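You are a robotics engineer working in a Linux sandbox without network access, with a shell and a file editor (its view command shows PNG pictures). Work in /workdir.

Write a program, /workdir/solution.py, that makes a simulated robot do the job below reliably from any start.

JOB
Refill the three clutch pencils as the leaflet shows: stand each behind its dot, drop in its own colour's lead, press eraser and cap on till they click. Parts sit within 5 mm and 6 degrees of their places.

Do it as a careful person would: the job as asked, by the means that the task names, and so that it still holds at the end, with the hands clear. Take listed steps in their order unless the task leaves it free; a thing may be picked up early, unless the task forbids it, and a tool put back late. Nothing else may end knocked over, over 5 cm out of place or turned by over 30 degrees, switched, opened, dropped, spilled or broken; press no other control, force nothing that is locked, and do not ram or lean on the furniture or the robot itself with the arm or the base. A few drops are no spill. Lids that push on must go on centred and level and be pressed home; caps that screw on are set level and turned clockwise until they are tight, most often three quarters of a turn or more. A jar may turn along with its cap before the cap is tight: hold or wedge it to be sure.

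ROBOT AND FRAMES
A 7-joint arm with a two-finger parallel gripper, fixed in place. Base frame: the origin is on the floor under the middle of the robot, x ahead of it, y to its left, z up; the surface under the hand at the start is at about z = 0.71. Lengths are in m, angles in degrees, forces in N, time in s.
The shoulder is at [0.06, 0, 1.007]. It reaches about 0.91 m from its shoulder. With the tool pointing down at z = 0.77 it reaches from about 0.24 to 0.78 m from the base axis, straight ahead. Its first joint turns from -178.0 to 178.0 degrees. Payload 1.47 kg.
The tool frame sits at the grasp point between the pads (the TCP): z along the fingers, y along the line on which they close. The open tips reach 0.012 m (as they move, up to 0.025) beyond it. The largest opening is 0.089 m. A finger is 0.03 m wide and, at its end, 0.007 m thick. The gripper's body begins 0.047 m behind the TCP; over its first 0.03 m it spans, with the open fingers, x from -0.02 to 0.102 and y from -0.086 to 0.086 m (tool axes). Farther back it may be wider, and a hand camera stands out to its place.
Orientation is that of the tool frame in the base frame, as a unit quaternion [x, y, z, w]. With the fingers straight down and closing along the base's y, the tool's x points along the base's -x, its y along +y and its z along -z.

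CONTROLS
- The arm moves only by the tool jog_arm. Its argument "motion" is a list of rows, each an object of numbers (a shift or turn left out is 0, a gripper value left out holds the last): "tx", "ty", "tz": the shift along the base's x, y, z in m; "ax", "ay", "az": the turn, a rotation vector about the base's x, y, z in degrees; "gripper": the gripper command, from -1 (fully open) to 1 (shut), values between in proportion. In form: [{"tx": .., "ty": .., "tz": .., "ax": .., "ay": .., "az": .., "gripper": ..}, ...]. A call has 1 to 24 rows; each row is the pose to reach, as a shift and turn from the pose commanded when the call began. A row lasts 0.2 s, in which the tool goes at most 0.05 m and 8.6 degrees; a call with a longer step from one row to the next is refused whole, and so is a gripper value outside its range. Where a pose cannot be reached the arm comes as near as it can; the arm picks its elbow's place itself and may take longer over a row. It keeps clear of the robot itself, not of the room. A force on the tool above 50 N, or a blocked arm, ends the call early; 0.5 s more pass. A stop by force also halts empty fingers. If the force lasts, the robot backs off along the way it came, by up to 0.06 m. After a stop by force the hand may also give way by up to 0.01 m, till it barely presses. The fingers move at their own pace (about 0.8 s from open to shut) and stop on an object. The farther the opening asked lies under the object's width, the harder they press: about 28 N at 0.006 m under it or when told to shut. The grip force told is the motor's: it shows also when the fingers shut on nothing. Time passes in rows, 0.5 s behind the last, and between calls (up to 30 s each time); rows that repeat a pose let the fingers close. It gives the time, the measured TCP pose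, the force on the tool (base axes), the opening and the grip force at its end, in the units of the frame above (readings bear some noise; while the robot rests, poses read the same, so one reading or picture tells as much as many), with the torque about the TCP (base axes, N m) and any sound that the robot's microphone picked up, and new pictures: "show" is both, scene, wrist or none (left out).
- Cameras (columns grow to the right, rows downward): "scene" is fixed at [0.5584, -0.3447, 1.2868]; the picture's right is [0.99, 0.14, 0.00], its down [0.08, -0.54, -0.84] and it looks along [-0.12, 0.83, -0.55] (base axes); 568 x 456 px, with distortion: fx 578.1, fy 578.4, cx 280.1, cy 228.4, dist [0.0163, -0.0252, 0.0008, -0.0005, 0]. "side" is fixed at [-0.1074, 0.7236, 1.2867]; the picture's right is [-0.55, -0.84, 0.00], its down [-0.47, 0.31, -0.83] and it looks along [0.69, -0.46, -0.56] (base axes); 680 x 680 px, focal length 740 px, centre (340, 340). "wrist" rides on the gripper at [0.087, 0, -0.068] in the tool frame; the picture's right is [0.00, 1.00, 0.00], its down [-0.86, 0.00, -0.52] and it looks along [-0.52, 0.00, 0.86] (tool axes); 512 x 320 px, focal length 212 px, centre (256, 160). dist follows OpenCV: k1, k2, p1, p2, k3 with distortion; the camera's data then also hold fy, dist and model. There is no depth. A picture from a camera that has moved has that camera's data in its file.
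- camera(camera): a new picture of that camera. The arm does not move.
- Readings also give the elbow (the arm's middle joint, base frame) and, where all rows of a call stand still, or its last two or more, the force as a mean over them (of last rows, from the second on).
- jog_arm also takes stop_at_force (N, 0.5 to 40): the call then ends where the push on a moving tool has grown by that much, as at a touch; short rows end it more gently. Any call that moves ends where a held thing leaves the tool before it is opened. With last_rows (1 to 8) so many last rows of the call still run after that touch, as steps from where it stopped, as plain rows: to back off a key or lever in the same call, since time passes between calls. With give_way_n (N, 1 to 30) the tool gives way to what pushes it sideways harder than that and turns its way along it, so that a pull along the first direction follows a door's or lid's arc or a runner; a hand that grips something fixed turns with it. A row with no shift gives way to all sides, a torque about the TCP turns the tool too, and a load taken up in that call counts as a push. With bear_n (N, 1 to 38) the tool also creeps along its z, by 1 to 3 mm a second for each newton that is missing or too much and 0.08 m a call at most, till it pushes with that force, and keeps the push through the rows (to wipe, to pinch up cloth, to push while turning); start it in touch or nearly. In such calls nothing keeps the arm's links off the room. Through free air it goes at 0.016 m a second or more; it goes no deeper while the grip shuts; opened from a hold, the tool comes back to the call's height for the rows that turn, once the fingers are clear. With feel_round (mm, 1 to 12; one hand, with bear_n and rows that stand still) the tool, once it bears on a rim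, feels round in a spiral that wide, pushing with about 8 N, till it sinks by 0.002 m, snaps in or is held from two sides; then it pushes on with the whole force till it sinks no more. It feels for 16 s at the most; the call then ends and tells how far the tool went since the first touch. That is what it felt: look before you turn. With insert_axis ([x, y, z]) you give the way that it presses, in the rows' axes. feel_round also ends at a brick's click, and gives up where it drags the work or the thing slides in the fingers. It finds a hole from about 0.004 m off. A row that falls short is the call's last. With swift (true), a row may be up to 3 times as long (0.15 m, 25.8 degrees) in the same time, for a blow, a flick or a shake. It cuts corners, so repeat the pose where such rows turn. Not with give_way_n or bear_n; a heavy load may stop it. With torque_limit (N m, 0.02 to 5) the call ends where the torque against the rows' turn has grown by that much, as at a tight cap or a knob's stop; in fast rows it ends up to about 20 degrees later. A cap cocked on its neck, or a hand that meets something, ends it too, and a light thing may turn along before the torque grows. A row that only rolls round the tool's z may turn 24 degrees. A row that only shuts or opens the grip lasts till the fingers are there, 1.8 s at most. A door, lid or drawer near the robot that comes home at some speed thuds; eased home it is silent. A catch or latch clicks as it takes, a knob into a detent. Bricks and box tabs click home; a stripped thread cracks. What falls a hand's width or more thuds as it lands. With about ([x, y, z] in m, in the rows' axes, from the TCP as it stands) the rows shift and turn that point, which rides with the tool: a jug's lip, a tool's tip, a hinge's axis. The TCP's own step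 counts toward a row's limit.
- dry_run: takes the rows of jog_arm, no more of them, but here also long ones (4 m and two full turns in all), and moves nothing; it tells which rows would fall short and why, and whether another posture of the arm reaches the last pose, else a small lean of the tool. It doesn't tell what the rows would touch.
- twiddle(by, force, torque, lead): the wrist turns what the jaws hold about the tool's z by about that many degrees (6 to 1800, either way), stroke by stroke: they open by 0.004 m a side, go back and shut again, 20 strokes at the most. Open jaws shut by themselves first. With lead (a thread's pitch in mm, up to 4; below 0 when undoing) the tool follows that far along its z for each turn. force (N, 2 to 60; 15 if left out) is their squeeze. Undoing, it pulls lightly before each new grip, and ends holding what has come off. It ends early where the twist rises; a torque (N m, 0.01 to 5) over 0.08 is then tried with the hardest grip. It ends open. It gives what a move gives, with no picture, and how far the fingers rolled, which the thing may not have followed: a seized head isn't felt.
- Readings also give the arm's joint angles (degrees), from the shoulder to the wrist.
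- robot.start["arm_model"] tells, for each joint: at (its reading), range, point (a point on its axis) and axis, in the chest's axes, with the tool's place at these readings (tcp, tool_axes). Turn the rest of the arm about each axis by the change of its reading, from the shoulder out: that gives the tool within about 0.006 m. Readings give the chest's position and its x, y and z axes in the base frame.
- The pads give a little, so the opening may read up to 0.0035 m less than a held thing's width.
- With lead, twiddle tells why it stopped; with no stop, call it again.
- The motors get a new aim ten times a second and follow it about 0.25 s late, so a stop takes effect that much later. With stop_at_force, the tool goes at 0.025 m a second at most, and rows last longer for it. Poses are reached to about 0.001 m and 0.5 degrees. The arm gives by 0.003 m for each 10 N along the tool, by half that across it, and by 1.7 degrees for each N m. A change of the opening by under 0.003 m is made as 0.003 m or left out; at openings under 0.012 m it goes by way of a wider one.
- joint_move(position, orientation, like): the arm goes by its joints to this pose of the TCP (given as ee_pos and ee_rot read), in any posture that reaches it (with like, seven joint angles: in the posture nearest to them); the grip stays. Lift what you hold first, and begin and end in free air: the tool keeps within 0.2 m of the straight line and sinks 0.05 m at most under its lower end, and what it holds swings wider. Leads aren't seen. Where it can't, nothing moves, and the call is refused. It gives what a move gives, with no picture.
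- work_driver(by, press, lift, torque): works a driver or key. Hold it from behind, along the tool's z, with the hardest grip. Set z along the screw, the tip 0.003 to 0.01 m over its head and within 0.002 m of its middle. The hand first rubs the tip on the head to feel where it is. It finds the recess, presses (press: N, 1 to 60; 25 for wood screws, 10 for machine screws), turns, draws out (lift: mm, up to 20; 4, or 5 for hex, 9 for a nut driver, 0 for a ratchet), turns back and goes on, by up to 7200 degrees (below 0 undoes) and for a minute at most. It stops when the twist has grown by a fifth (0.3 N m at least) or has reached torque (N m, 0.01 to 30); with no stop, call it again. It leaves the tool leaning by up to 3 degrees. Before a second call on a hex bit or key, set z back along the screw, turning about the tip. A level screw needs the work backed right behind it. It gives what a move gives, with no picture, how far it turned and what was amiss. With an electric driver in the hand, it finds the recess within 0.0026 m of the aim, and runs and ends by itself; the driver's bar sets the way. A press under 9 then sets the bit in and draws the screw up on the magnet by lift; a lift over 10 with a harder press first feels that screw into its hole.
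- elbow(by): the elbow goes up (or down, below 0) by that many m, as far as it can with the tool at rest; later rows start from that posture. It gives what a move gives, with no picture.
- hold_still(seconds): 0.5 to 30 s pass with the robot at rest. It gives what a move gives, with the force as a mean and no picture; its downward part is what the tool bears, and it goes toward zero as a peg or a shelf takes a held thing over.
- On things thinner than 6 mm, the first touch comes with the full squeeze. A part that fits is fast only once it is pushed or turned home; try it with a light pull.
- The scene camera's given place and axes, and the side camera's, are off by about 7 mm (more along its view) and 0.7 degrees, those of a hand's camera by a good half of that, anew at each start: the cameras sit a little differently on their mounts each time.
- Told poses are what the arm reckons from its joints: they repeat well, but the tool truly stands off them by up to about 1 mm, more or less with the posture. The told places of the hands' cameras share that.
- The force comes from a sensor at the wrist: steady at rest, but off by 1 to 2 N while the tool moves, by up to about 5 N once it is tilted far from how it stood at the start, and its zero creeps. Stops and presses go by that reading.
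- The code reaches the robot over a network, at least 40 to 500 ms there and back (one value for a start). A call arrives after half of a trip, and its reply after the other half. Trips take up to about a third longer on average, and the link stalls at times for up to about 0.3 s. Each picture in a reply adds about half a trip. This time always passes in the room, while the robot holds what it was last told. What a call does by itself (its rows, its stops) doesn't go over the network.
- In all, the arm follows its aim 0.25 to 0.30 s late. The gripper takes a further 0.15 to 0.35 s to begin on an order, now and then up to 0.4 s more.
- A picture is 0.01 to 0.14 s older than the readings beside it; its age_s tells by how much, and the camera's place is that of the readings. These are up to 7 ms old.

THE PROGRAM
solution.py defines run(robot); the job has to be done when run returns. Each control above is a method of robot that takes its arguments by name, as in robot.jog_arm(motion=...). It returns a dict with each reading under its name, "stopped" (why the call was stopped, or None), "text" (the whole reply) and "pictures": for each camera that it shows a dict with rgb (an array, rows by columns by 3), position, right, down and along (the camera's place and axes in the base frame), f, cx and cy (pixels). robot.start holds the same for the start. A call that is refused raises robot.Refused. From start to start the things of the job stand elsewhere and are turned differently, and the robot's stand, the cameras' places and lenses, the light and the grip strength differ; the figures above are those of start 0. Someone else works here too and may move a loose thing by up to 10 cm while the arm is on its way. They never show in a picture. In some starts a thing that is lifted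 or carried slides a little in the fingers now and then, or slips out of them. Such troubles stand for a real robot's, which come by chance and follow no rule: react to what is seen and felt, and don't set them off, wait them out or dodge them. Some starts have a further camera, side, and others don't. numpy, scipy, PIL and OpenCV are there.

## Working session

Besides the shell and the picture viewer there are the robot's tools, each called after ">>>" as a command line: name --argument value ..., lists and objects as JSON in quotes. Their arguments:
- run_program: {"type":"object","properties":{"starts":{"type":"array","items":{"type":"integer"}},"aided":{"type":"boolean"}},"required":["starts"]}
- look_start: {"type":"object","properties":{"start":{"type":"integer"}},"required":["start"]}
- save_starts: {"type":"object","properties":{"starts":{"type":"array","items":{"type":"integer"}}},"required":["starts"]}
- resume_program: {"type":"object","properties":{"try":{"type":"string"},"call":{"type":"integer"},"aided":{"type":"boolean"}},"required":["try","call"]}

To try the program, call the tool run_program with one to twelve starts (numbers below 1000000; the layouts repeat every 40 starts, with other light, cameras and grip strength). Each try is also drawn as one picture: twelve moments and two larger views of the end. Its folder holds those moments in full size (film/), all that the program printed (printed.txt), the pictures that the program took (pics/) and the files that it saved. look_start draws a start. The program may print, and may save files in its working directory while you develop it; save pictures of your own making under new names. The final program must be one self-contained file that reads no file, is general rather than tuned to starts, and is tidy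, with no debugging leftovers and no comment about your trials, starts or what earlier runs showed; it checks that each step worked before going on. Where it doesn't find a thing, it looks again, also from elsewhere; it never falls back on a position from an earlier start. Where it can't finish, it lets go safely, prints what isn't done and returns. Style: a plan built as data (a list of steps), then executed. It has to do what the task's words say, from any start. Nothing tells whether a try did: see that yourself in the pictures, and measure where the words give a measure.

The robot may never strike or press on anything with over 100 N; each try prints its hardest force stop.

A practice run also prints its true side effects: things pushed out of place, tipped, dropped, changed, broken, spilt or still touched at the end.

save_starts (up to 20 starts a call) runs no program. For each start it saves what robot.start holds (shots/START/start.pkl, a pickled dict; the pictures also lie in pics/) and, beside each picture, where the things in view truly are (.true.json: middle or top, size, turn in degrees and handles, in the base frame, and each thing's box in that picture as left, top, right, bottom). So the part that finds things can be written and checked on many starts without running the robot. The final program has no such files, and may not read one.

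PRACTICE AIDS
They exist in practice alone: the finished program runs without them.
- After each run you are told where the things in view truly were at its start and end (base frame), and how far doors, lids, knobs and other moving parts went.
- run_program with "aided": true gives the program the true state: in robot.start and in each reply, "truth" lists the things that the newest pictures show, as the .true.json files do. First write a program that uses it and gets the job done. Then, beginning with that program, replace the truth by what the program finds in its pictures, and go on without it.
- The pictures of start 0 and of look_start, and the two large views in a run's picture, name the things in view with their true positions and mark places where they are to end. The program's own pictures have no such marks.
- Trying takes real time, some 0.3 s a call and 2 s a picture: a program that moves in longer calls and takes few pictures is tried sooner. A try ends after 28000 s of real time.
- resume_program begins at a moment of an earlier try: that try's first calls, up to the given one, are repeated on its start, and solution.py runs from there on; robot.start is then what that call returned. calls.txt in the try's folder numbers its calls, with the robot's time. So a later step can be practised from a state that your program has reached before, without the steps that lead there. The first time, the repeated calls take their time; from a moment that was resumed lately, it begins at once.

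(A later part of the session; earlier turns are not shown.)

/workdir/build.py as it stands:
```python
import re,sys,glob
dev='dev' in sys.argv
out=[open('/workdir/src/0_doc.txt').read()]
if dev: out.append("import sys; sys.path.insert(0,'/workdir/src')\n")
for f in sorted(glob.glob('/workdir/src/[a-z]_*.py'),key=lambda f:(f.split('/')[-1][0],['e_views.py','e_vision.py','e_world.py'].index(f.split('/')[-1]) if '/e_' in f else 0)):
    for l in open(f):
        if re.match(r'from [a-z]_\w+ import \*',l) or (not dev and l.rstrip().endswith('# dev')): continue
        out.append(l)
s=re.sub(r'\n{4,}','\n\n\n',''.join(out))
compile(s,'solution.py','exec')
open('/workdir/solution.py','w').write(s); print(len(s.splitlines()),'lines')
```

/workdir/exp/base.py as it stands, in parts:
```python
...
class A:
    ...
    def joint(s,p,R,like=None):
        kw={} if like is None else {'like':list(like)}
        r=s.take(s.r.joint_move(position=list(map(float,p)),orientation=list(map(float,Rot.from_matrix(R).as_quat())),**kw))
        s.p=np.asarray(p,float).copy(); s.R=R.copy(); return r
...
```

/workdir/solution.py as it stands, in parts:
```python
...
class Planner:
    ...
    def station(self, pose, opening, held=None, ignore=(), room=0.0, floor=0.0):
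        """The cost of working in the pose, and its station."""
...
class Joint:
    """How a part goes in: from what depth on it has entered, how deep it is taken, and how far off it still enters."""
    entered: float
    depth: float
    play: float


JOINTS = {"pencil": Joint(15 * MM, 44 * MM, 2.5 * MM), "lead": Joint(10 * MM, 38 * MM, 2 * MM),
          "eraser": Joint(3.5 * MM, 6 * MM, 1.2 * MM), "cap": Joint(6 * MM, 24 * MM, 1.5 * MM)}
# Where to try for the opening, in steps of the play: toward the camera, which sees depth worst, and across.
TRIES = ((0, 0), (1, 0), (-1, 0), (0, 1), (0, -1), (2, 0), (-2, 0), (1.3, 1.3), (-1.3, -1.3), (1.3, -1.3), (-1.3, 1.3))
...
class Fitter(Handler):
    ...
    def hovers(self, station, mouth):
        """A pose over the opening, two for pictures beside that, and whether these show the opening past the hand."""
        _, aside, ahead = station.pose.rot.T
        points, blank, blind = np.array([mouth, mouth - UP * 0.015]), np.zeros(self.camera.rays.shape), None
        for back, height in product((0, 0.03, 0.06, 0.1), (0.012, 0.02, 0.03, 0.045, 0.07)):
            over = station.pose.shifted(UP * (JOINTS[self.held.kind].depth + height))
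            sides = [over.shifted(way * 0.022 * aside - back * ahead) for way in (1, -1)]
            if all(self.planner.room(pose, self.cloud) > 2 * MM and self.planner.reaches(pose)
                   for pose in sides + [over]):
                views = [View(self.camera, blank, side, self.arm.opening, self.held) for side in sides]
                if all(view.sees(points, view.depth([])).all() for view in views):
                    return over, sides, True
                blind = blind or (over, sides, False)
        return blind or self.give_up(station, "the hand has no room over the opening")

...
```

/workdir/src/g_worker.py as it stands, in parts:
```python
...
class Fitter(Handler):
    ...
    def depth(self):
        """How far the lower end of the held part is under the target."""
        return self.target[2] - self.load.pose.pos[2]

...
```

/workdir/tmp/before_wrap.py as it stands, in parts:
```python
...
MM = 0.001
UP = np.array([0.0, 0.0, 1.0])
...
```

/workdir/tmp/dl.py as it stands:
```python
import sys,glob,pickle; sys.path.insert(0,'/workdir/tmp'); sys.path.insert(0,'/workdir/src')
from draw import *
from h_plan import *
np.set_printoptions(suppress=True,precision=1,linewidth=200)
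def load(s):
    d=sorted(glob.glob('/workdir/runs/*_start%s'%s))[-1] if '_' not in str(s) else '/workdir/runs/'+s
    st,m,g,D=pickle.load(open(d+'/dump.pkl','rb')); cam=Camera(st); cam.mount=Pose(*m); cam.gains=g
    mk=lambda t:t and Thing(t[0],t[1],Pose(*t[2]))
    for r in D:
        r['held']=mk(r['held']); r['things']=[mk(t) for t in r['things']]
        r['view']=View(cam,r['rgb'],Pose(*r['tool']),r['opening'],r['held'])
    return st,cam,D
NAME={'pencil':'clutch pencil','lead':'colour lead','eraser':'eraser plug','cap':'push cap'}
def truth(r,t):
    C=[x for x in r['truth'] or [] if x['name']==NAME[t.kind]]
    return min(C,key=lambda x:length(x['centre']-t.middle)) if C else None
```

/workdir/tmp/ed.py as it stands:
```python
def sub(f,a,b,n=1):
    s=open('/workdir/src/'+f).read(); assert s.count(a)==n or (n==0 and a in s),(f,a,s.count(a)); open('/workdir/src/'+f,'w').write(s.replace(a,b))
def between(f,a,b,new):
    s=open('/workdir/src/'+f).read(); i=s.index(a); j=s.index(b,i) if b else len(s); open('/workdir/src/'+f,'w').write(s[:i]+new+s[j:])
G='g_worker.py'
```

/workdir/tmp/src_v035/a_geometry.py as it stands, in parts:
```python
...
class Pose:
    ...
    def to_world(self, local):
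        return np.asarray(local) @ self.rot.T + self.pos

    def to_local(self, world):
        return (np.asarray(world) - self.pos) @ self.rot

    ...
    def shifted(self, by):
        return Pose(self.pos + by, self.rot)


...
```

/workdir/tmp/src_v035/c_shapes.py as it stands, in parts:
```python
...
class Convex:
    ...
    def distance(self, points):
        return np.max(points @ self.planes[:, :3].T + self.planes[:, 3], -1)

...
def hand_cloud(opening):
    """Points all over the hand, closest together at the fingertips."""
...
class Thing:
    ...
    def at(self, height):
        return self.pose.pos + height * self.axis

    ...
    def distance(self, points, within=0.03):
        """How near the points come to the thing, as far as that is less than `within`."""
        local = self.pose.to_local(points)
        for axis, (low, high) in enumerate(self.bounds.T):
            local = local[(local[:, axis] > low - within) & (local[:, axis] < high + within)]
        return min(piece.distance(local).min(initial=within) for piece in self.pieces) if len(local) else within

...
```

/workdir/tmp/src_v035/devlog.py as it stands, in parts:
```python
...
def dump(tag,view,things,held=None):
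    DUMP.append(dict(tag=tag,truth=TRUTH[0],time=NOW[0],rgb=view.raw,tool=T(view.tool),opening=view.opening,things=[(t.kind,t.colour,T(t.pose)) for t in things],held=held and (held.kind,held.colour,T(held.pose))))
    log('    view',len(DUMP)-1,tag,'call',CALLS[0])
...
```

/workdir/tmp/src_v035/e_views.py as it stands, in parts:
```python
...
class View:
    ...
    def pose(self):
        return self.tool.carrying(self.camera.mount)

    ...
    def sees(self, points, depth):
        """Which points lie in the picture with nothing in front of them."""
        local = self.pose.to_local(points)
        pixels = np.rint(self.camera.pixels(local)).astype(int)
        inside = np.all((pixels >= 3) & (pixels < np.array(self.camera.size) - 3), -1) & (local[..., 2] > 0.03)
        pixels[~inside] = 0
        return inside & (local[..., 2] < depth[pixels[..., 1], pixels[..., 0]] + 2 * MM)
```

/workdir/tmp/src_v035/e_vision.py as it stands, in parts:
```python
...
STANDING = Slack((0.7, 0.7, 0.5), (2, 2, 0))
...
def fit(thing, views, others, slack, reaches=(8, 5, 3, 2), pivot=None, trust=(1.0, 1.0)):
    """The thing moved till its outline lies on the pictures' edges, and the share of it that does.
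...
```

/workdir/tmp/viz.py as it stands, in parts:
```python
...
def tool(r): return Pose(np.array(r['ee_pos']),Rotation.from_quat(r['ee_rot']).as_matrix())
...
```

View /workdir/tmp/a.png

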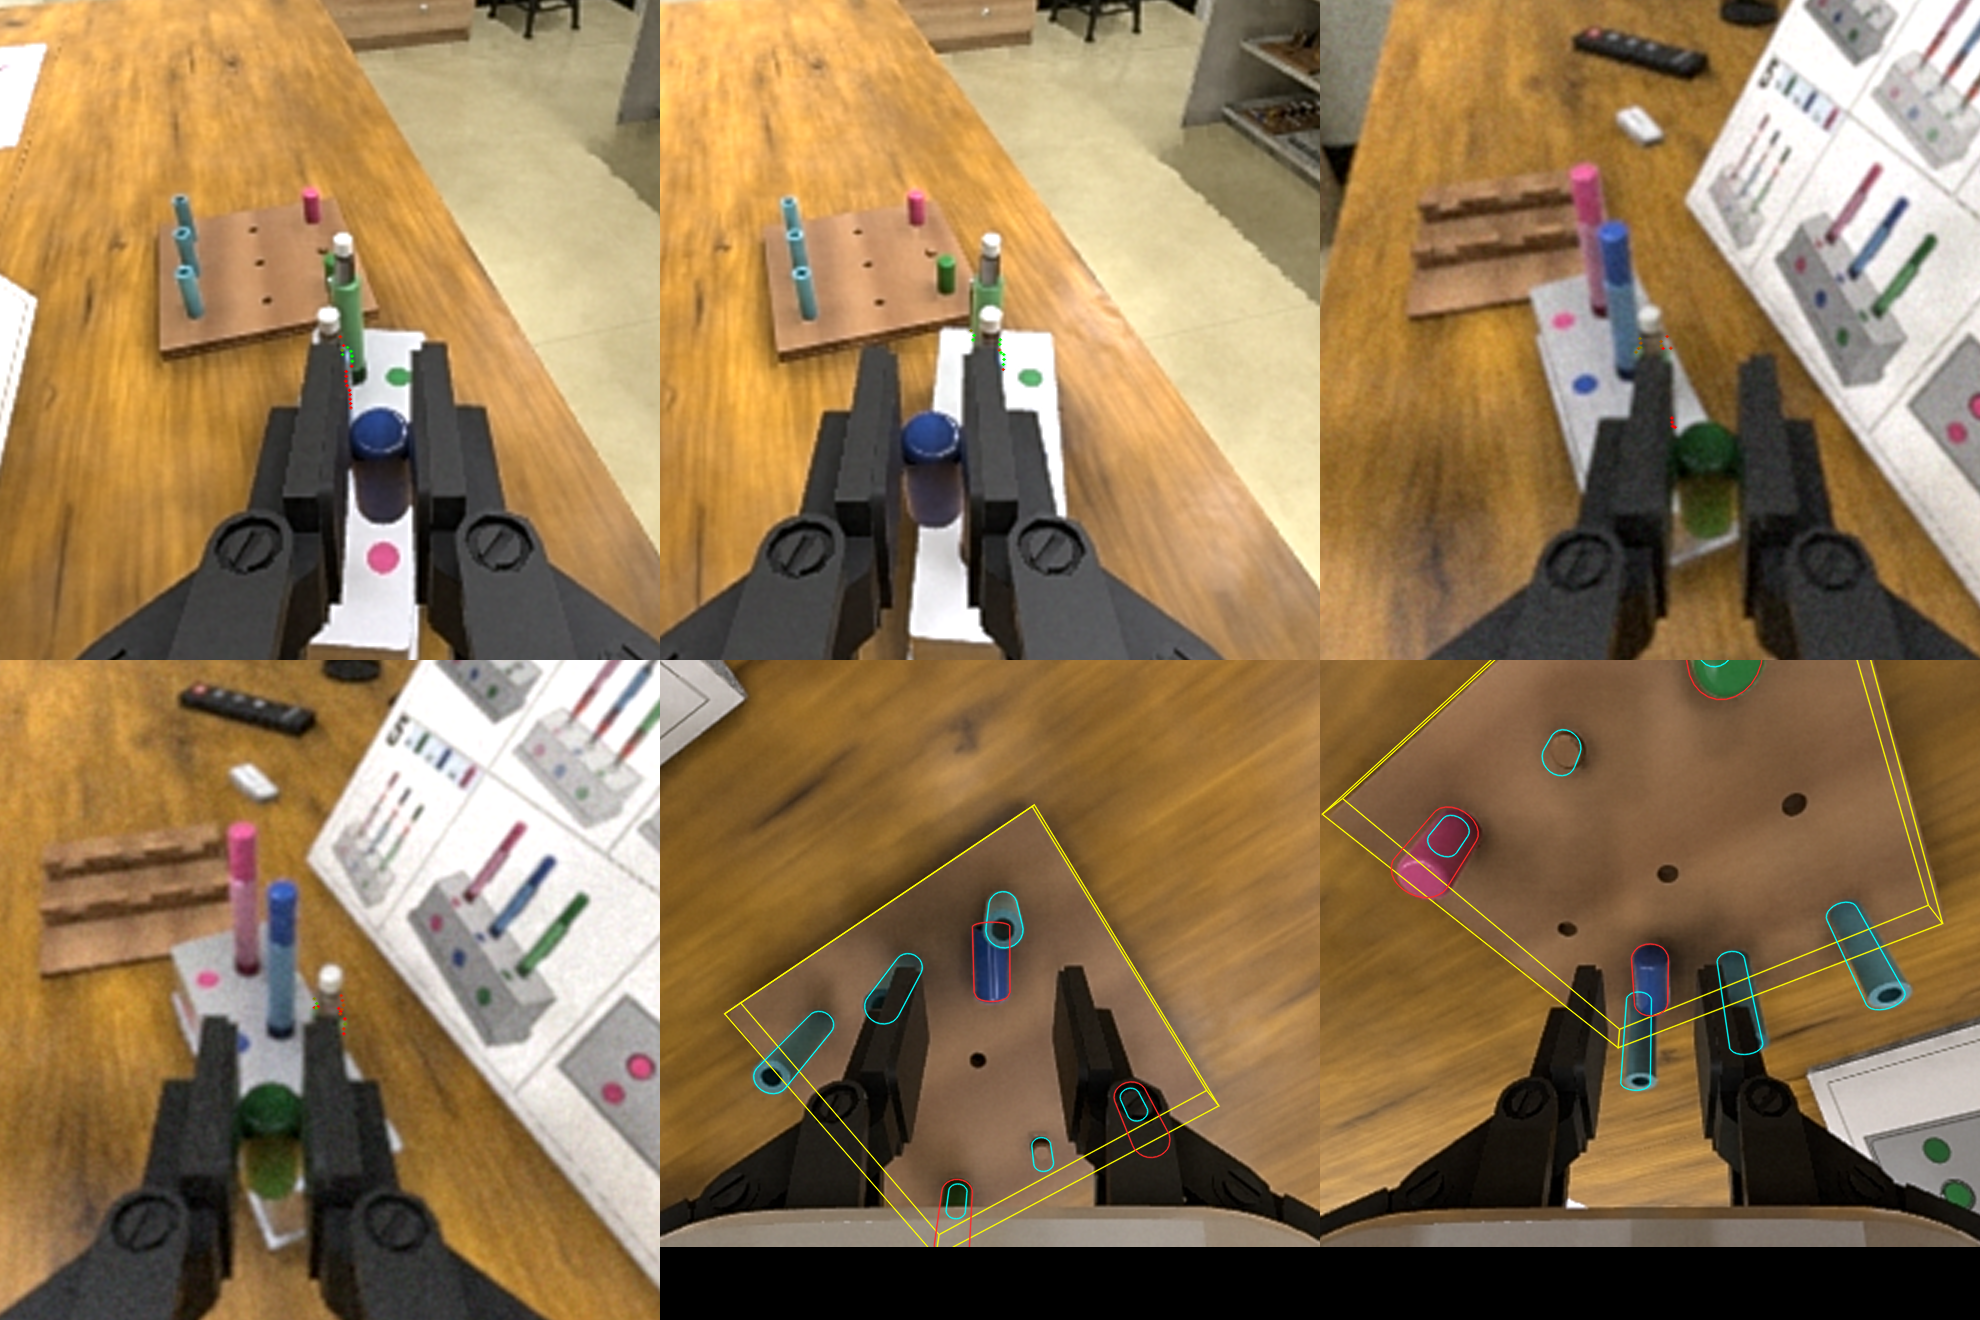

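```bash
cd /workdir/tmp && awk '$1>1112 && $1<1126' ../runs/037_start170/log.txt | sed -e "s/the force on the tool.*got//" | cut -c1-200; cat > t37b.py <<'E'
from dl import *
import re
st,cam,D=load(170)
r=D[81]; v=r['view']; rack=[t for t in r['things'] if t.kind=='rack'][0]
for dz in (0,5.5,14,30):
  for op in (.028,.04):
    pts=v.tool.shifted(UP*-dz*MM).to_world(hand_cloud(op)); loc=rack.pose.to_local(pts)
    d=np.array([p.distance(loc) for p in rack.pieces]); k,i=np.unravel_index(d.argmin(),d.shape)
    print(dz,op,'nearest piece',k,'%.1f'%(d.min()*1000),'tool pt',hand_cloud(op)[i]*1000,[ (str(t),round(t.distance(pts)*1000,1)) for t in r['things'] if t.kind=='cap'])
rows=[]
for d in sorted(glob.glob('/workdir/runs/03[0-7]_*/dump.pkl')+glob.glob('/workdir/runs/02[6-9]_*/dump.pkl')):
    st,cam,D=load(d.split('/')[-2]); A=[r for r in D if r['tag']=='aim' and r['held'].kind=='cap']
    for a,b in zip(A[::2],A[1::2]):
        p=[t for t in a['things'] if (t.kind,t.colour)==('pencil',a['held'].colour)][0]; vs=[a['view'],b['view']]
        m=p.top+UP*.01
        see=[all(v.sees(np.array([m,m-UP*.015,m-UP*x]),v.depth([])).all() for v in vs) for x in (.015,.025,.03,.035)]
        share=fit(p,vs,[t for t in a['things'] if t is not p],STANDING,pivot=p.at(.022))[1]
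        rows.append((round(share,2),*map(int,see),d.split('/')[-2]))
rows.sort(); print(len(rows)); [print(r) for r in rows[:22]]; print(np.array([r[1:5] for r in rows]).sum(0))
E
python3 t37b.py
```

```text
1116.2       . 442   F [ 0.7 -0.6  0.6] p [622.7 121.8 781.5] op 40.0
1117.5       . 443   F [ 0.5 -0.6  0.4] p [622.4 121.7 781.1] op 40.0
1117.5     view 81 last_look call 443
1117.5   last look 0.81 [-0.4 -0.1 -0.1] -1.05
1119.2       . 444   F [ 0.5 -0.7  0.5] p [622.4 121.7 781.2] op 27.9
1120.8       ! 445 {'stopped in row 1': ""} STOP F [ 0.1 -1.   1.8] p [622.8 122.  775.4] op 27.9
1120.8   short by [-0.3 -0.3 -8.5]
1120.8 TROUBLE the hand met something or fell short
1122.5       . 446   F [ 0.8 -0.6  0.6] p [622.9 121.2 806.2] op 27.9
1124.4       . 447   F [ 0.7 -0.4  0.6] p [622.2 122.5 912.7] op 27.9
1124.4 STEP press the cap onto the middle pencil cpu 27
0 0.028 nearest piece 2 6.6 tool pt [  0.  -21.   24.7] [('the pink cap', 30.0), ('the green cap', 30.0), ('the blue cap', np.float64(21.9))]
0 0.04 nearest piece 2 0.7 tool pt [  0.  -27.   23.8] [('the pink cap', 30.0), ('the green cap', 30.0), ('the blue cap', np.float64(25.5))]
5.5 0.028 nearest piece 2 6.6 tool pt [  0.  -21.   24.7] [('the pink cap', 30.0), ('the green cap', 30.0), ('the blue cap', np.float64(17.2))]
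5.5 0.04 nearest piece 2 0.7 tool pt [  0.  -27.   23.8] [('the pink cap', 30.0), ('the green cap', 30.0), ('the blue cap', np.float64(21.7))]
14 0.028 nearest piece 2 2.7 tool pt [  3.1 -27.    4.7] [('the pink cap', np.float64(30.0)), ('the green cap', 30.0), ('the blue cap', np.float64(11.3))]
14 0.04 nearest piece 2 0.7 tool pt [  0.  -27.   23.8] [('the pink cap', np.float64(30.0)), ('the green cap', 30.0), ('the blue cap', np.float64(16.7))]
30 0.028 nearest piece 2 0.7 tool pt [  6.2 -27.    4.7] [('the pink cap', np.float64(27.3)), ('the green cap', 30.0), ('the blue cap', np.float64(6.9))]
30 0.04 nearest piece 2 -5.2 tool pt [  6.2 -33.    3.8] [('the pink cap', np.float64(26.2)), ('the green cap', 30.0), ('the blue cap', np.float64(12.9))]
152
(0.0, 0, 0, 0, 0, '027_start117')
(0.09, 1, 0, 0, 0, '037_start173')
(0.14, 0, 0, 0, 0, '037_start170')
(0.22, 1, 1, 0, 0, '029_start133')
(0.24, 0, 0, 0, 0, '036_start164')
(0.3, 1, 1, 1, 1, '029_start132')
(0.3, 1, 1, 1, 1, '037_start171')
(0.32, 1, 1, 1, 1, '029_start123')
(0.33, 1, 1, 1, 1, '031_start163')
(0.33, 1, 1, 1, 1, '037_start168')
(0.34, 0, 0, 0, 0, '037_start168')
(0.36, 1, 0, 0, 0, '028_start120')
(0.37, 1, 1, 1, 1, '027_start117')
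(0.37, 1, 1, 1, 1, '029_start131')
(0.37, 1, 1, 1, 1, '031_start139')
(0.37, 1, 1, 1, 1, '034_start150')
(0.38, 1, 1, 1, 1, '026_start110')
(0.38, 1, 1, 1, 1, '029_start132')
(0.38, 1, 1, 1, 1, '031_start130')
(0.38, 1, 1, 1, 1, '031_start137')
(0.38, 1, 1, 1, 1, '033_start150')
(0.4, 0, 0, 0, 0, '031_start128')
[147 144 143 143]
```

```bash
cd /workdir/tmp && cat > t37c.py <<'E'
from dl import *
st,cam,D=load(170)
r=D[81]; v=r['view']; pose=v.tool.shifted(UP*-5.7*MM)
pts=pose.to_world(hand_cloud(.028))
for t in r['things']: print(t,round(t.distance(pts,.2)*1000,1))
rack=[t for t in r['things'] if t.kind=='rack'][0]
for x in (-45,0,45): print('tube top in tool',pose.to_local(rack.pose.to_world(np.array([x,50,50])*MM))*1000)
E
python3 t37c.py; grep -h "short by" ../runs/0[23]*/log.txt | wc -l; grep -B1 "short by" ../runs/0[23]*/log.txt | sed -e "s/the force on the tool.*got//" | cut -c1-200 | tail -20
```

```text
the stand 71.6
the leaflet 115.0
the rack 6.6
the rest 200.0
the pink cap 42.0
the green cap 79.2
the blue pencil 121.0
the pink pencil 149.3
the green pencil 90.6
the eraser 133.8
the eraser 179.1
the eraser 92.3
the blue cap 17.1
tube top in tool [-21.2 -71.    8.5]
tube top in tool [  2.1 -33.2  16. ]
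tube top in tool [25.3  4.6 23.4]
14
../runs/025_start101/log.txt: 828.0       ! 345 {'out of reach, approached as far as the arm can': 'row 1 (row 1: the arm is stretched; short by 0.02 m and 0.0 degrees)'}  F [-0.1 -0.4  0.2] p [587.8 
--
../runs/026_start105/log.txt- 328.4   hover 60.00 12.00
../runs/026_start105/log.txt: 331.5       ! 140 {'out of reach, approached as far as the arm can': 'row 3 (row 3: the arm is stretched; short by 0.024 m and 0.0 degrees)'}  F [-0.2 -0.2  0.1] p [404.4
../runs/026_start105/log.txt: 331.5   short by [ 30.1  -2.1 -37.8]
--
../runs/026_start105/log.txt- 331.5   setting [ -7.   5.  29. 128.  61.  75.  50.] side -60
../runs/026_start105/log.txt: 333.2       ! 141 {'out of reach, approached as far as the arm can': 'row 3 (row 3: the arm is stretched; short by 0.007 m and 0.0 degrees)'}  F [0.1 0.1 0.2] p [402.8 34
../runs/026_start105/log.txt: 334.2       ! 142 {'out of reach, approached as far as the arm can': 'row 1 (row 1: the arm is stretched; short by 0.019 m and 0.0 degrees)'}  F [ 0.2 -0.3  0.1] p [402.2
--
../runs/031_start139/log.txt- 759.8       ! 358 {'stopped in row 7': ""} STOP F [ 0.   0.8 -0.9] p [655.9 251.4 744.8] op 30.0
../runs/031_start139/log.txt: 759.8   short by [-0.5  0.2 -5.9]
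--
../runs/031_start193/log.txt- 650.8 refused it found no way there; nothing moved [ 37.5  -3.4  68.2 127.2  -3.5  93.9  28.1] [ 50.9 -14.1  67.4 129.6  -3.8  94.9  85. ]
../runs/031_start193/log.txt: 655.2       ! 313 {'out of reach, approached as far as the arm can': "row 9 (row 9: the arm would meet the robot's body; short by 0.005 m and 6.0 degrees)"}  F [-0.8 -0.3
../runs/031_start193/log.txt- 655.2 refused it found no way there; nothing moved [161.8  -6.8 -40.6 129.3 -13.2  96.6  91.8] [ 65.  -24.6  65.8 132.   -4.2  95.9 142. ]
../runs/031_start193/log.txt: 656.5       ! 314 {'out of reach, approached as far as the arm can': "row 3 (row 3: the arm would meet the robot's body; short by 0.003 m and 3.0 degrees)"}  F [-0.6 -0.5
--
../runs/037_start170/log.txt-1120.8       ! 445 {'stopped in row 1': ""} STOP F [ 0.1 -1.   1.8] p [622.8 122.  775.4] op 27.9
../runs/037_start170/log.txt:1120.8   short by [-0.3 -0.3 -8.5]
```

```bash
cd /workdir/tmp && python3 - <<'E'
from ed import *
sub(G,'''    """How a part goes in: from what depth on it has entered, how deep it is taken, and how far off it still enters."""
    entered: float
    depth: float
    play: float
''','''    """How a part goes in: from what depth on it has entered, how deep it is taken, and how far off it still enters.

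    To aim by pictures, they have to show the opening and what is under it, down to `sight`.
    """
    entered: float
    depth: float
    play: float
    sight: float = 15 * MM
''')
sub(G,'"cap": Joint(6 * MM, 24 * MM, 1.5 * MM)}','"cap": Joint(6 * MM, 24 * MM, 1.5 * MM, 30 * MM)}')
sub(G,'''        _, aside, ahead = station.pose.rot.T
        points, blank, blind = np.array([mouth, mouth - UP * 0.015]), np.zeros(self.camera.rays.shape), None
''','''        joint, (_, aside, ahead) = JOINTS[self.held.kind], station.pose.rot.T
        points, blank, blind = np.linspace(mouth, mouth - UP * joint.sight, 3), np.zeros(self.camera.rays.shape), None
''')
sub(G,"over = station.pose.shifted(UP * (JOINTS[self.held.kind].depth + height))","over = station.pose.shifted(UP * (joint.depth + height))")
E
cd /workdir && python3 build.py && python3 tmp/unused.py && cp solution.py tmp/final_v038.py && rm -rf tmp/src_v038 && cp -r src tmp/src_v038 && diff tmp/final_v035.py solution.py
```

```text
1996 lines
longest 120 0
['        return 0.6 * np.log(cv2.GaussianBlur(self.rgb, (0, 0), 0.6) + 15)', '    return math.log(0.2 / (dark[absorbed] * rimmed ** 2))', '                options += [(off + 3 * (x[i] ** 2 + (y[i] + 0.1) ** 2) + 6 * math.log(far),']
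1689c1689,1692
<     """How a part goes in: from what depth on it has entered, how deep it is taken, and how far off it still enters."""
---
>     """How a part goes in: from what depth on it has entered, how deep it is taken, and how far off it still enters.
> 
>     To aim by pictures, they have to show the opening and what is under it, down to `sight`.
>     """
1692a1696
>     sight: float = 15 * MM
1696c1700
<           "eraser": Joint(3.5 * MM, 6 * MM, 1.2 * MM), "cap": Joint(6 * MM, 24 * MM, 1.5 * MM)}
---
>           "eraser": Joint(3.5 * MM, 6 * MM, 1.2 * MM), "cap": Joint(6 * MM, 24 * MM, 1.5 * MM, 30 * MM)}
1703a1708,1713
> def carry_along(things, old, new):
>     """Moves the things as what bears them has moved, from the old pose to the new one."""
>     for thing in things:
>         thing.pose = new.carrying(old.seeing(thing.pose))
> 
> 
1731,1732c1741
<         for thing in self.scene.fitted:
<             thing.pose = stand.pose.carrying(old.pose.seeing(thing.pose))
---
>         carry_along(self.scene.fitted, old.pose, stand.pose)
1734a1744,1755
>     def look_at_top(self, part):
>         return self.look(part.top, 0.17, ((130, 40), (-130, 40))) or self.look_round(part.top)
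> 
>     def measure(self, hole):
>         """Sets the lean of a pencil, which any touch may change, by new pictures; tells whether they show it."""
>         pencil = self.pencils[hole]
>         upright = pencil.posed(Pose(self.seat("pencil", hole), np.eye(3)))
>         near = self.seen_in_place(upright, self.look_at_top(pencil), pencil)
>         if near:
>             carry_along(self.stack(hole), pencil.pose, near.pose)
>         return bool(near)
> 
1737,1738c1758,1759
<         _, aside, ahead = station.pose.rot.T
<         points, blank, blind = np.array([mouth, mouth - UP * 0.015]), np.zeros(self.camera.rays.shape), None
---
>         joint, (_, aside, ahead) = JOINTS[self.held.kind], station.pose.rot.T
>         points, blank, blind = np.linspace(mouth, mouth - UP * joint.sight, 3), np.zeros(self.camera.rays.shape), None
1740c1761
<             over = station.pose.shifted(UP * (JOINTS[self.held.kind].depth + height))
---
>             over = station.pose.shifted(UP * (joint.depth + height))
1828a1850,1851
>         if kind != "pencil":
>             self.measure(hole)
1863c1886
<     def seen_in_place(self, part, views):
---
>     def seen_in_place(self, part, views, *instead_of):
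1865c1888
<         near, merit = match(part, views, self.scene.without(part), STANDING, pivot=part.at(0.022))
---
>         near, merit = match(part, views, self.scene.without(part, *instead_of), STANDING, pivot=part.at(0.022))
1876,1878d1898
<     def look_at_top(self, part):
<         return self.look(part.top, 0.17, ((130, 40), (-130, 40))) or self.look_round(part.top)
< 
1885,1890c1905,1908
<         pencil = Thing(kind, self.scene.dots[hole], Pose(self.seat(kind, hole), np.eye(3)))
<         self.scene.things.append(pencil)
<         views = self.look_at_top(pencil)
<         self.scene.forget(pencil)
<         self.pencils[hole] = self.seen_in_place(pencil, views)
<         if not self.pencils[hole]:
---
>         self.pencils[hole] = pencil = Thing(kind, self.scene.dots[hole], Pose(self.seat(kind, hole), np.eye(3)))
>         self.add(pencil)
>         if not self.measure(hole):
>             self.scene.forget(self.scene.fitted.pop())
1892d1909
<         self.add(self.pencils[hole])
```

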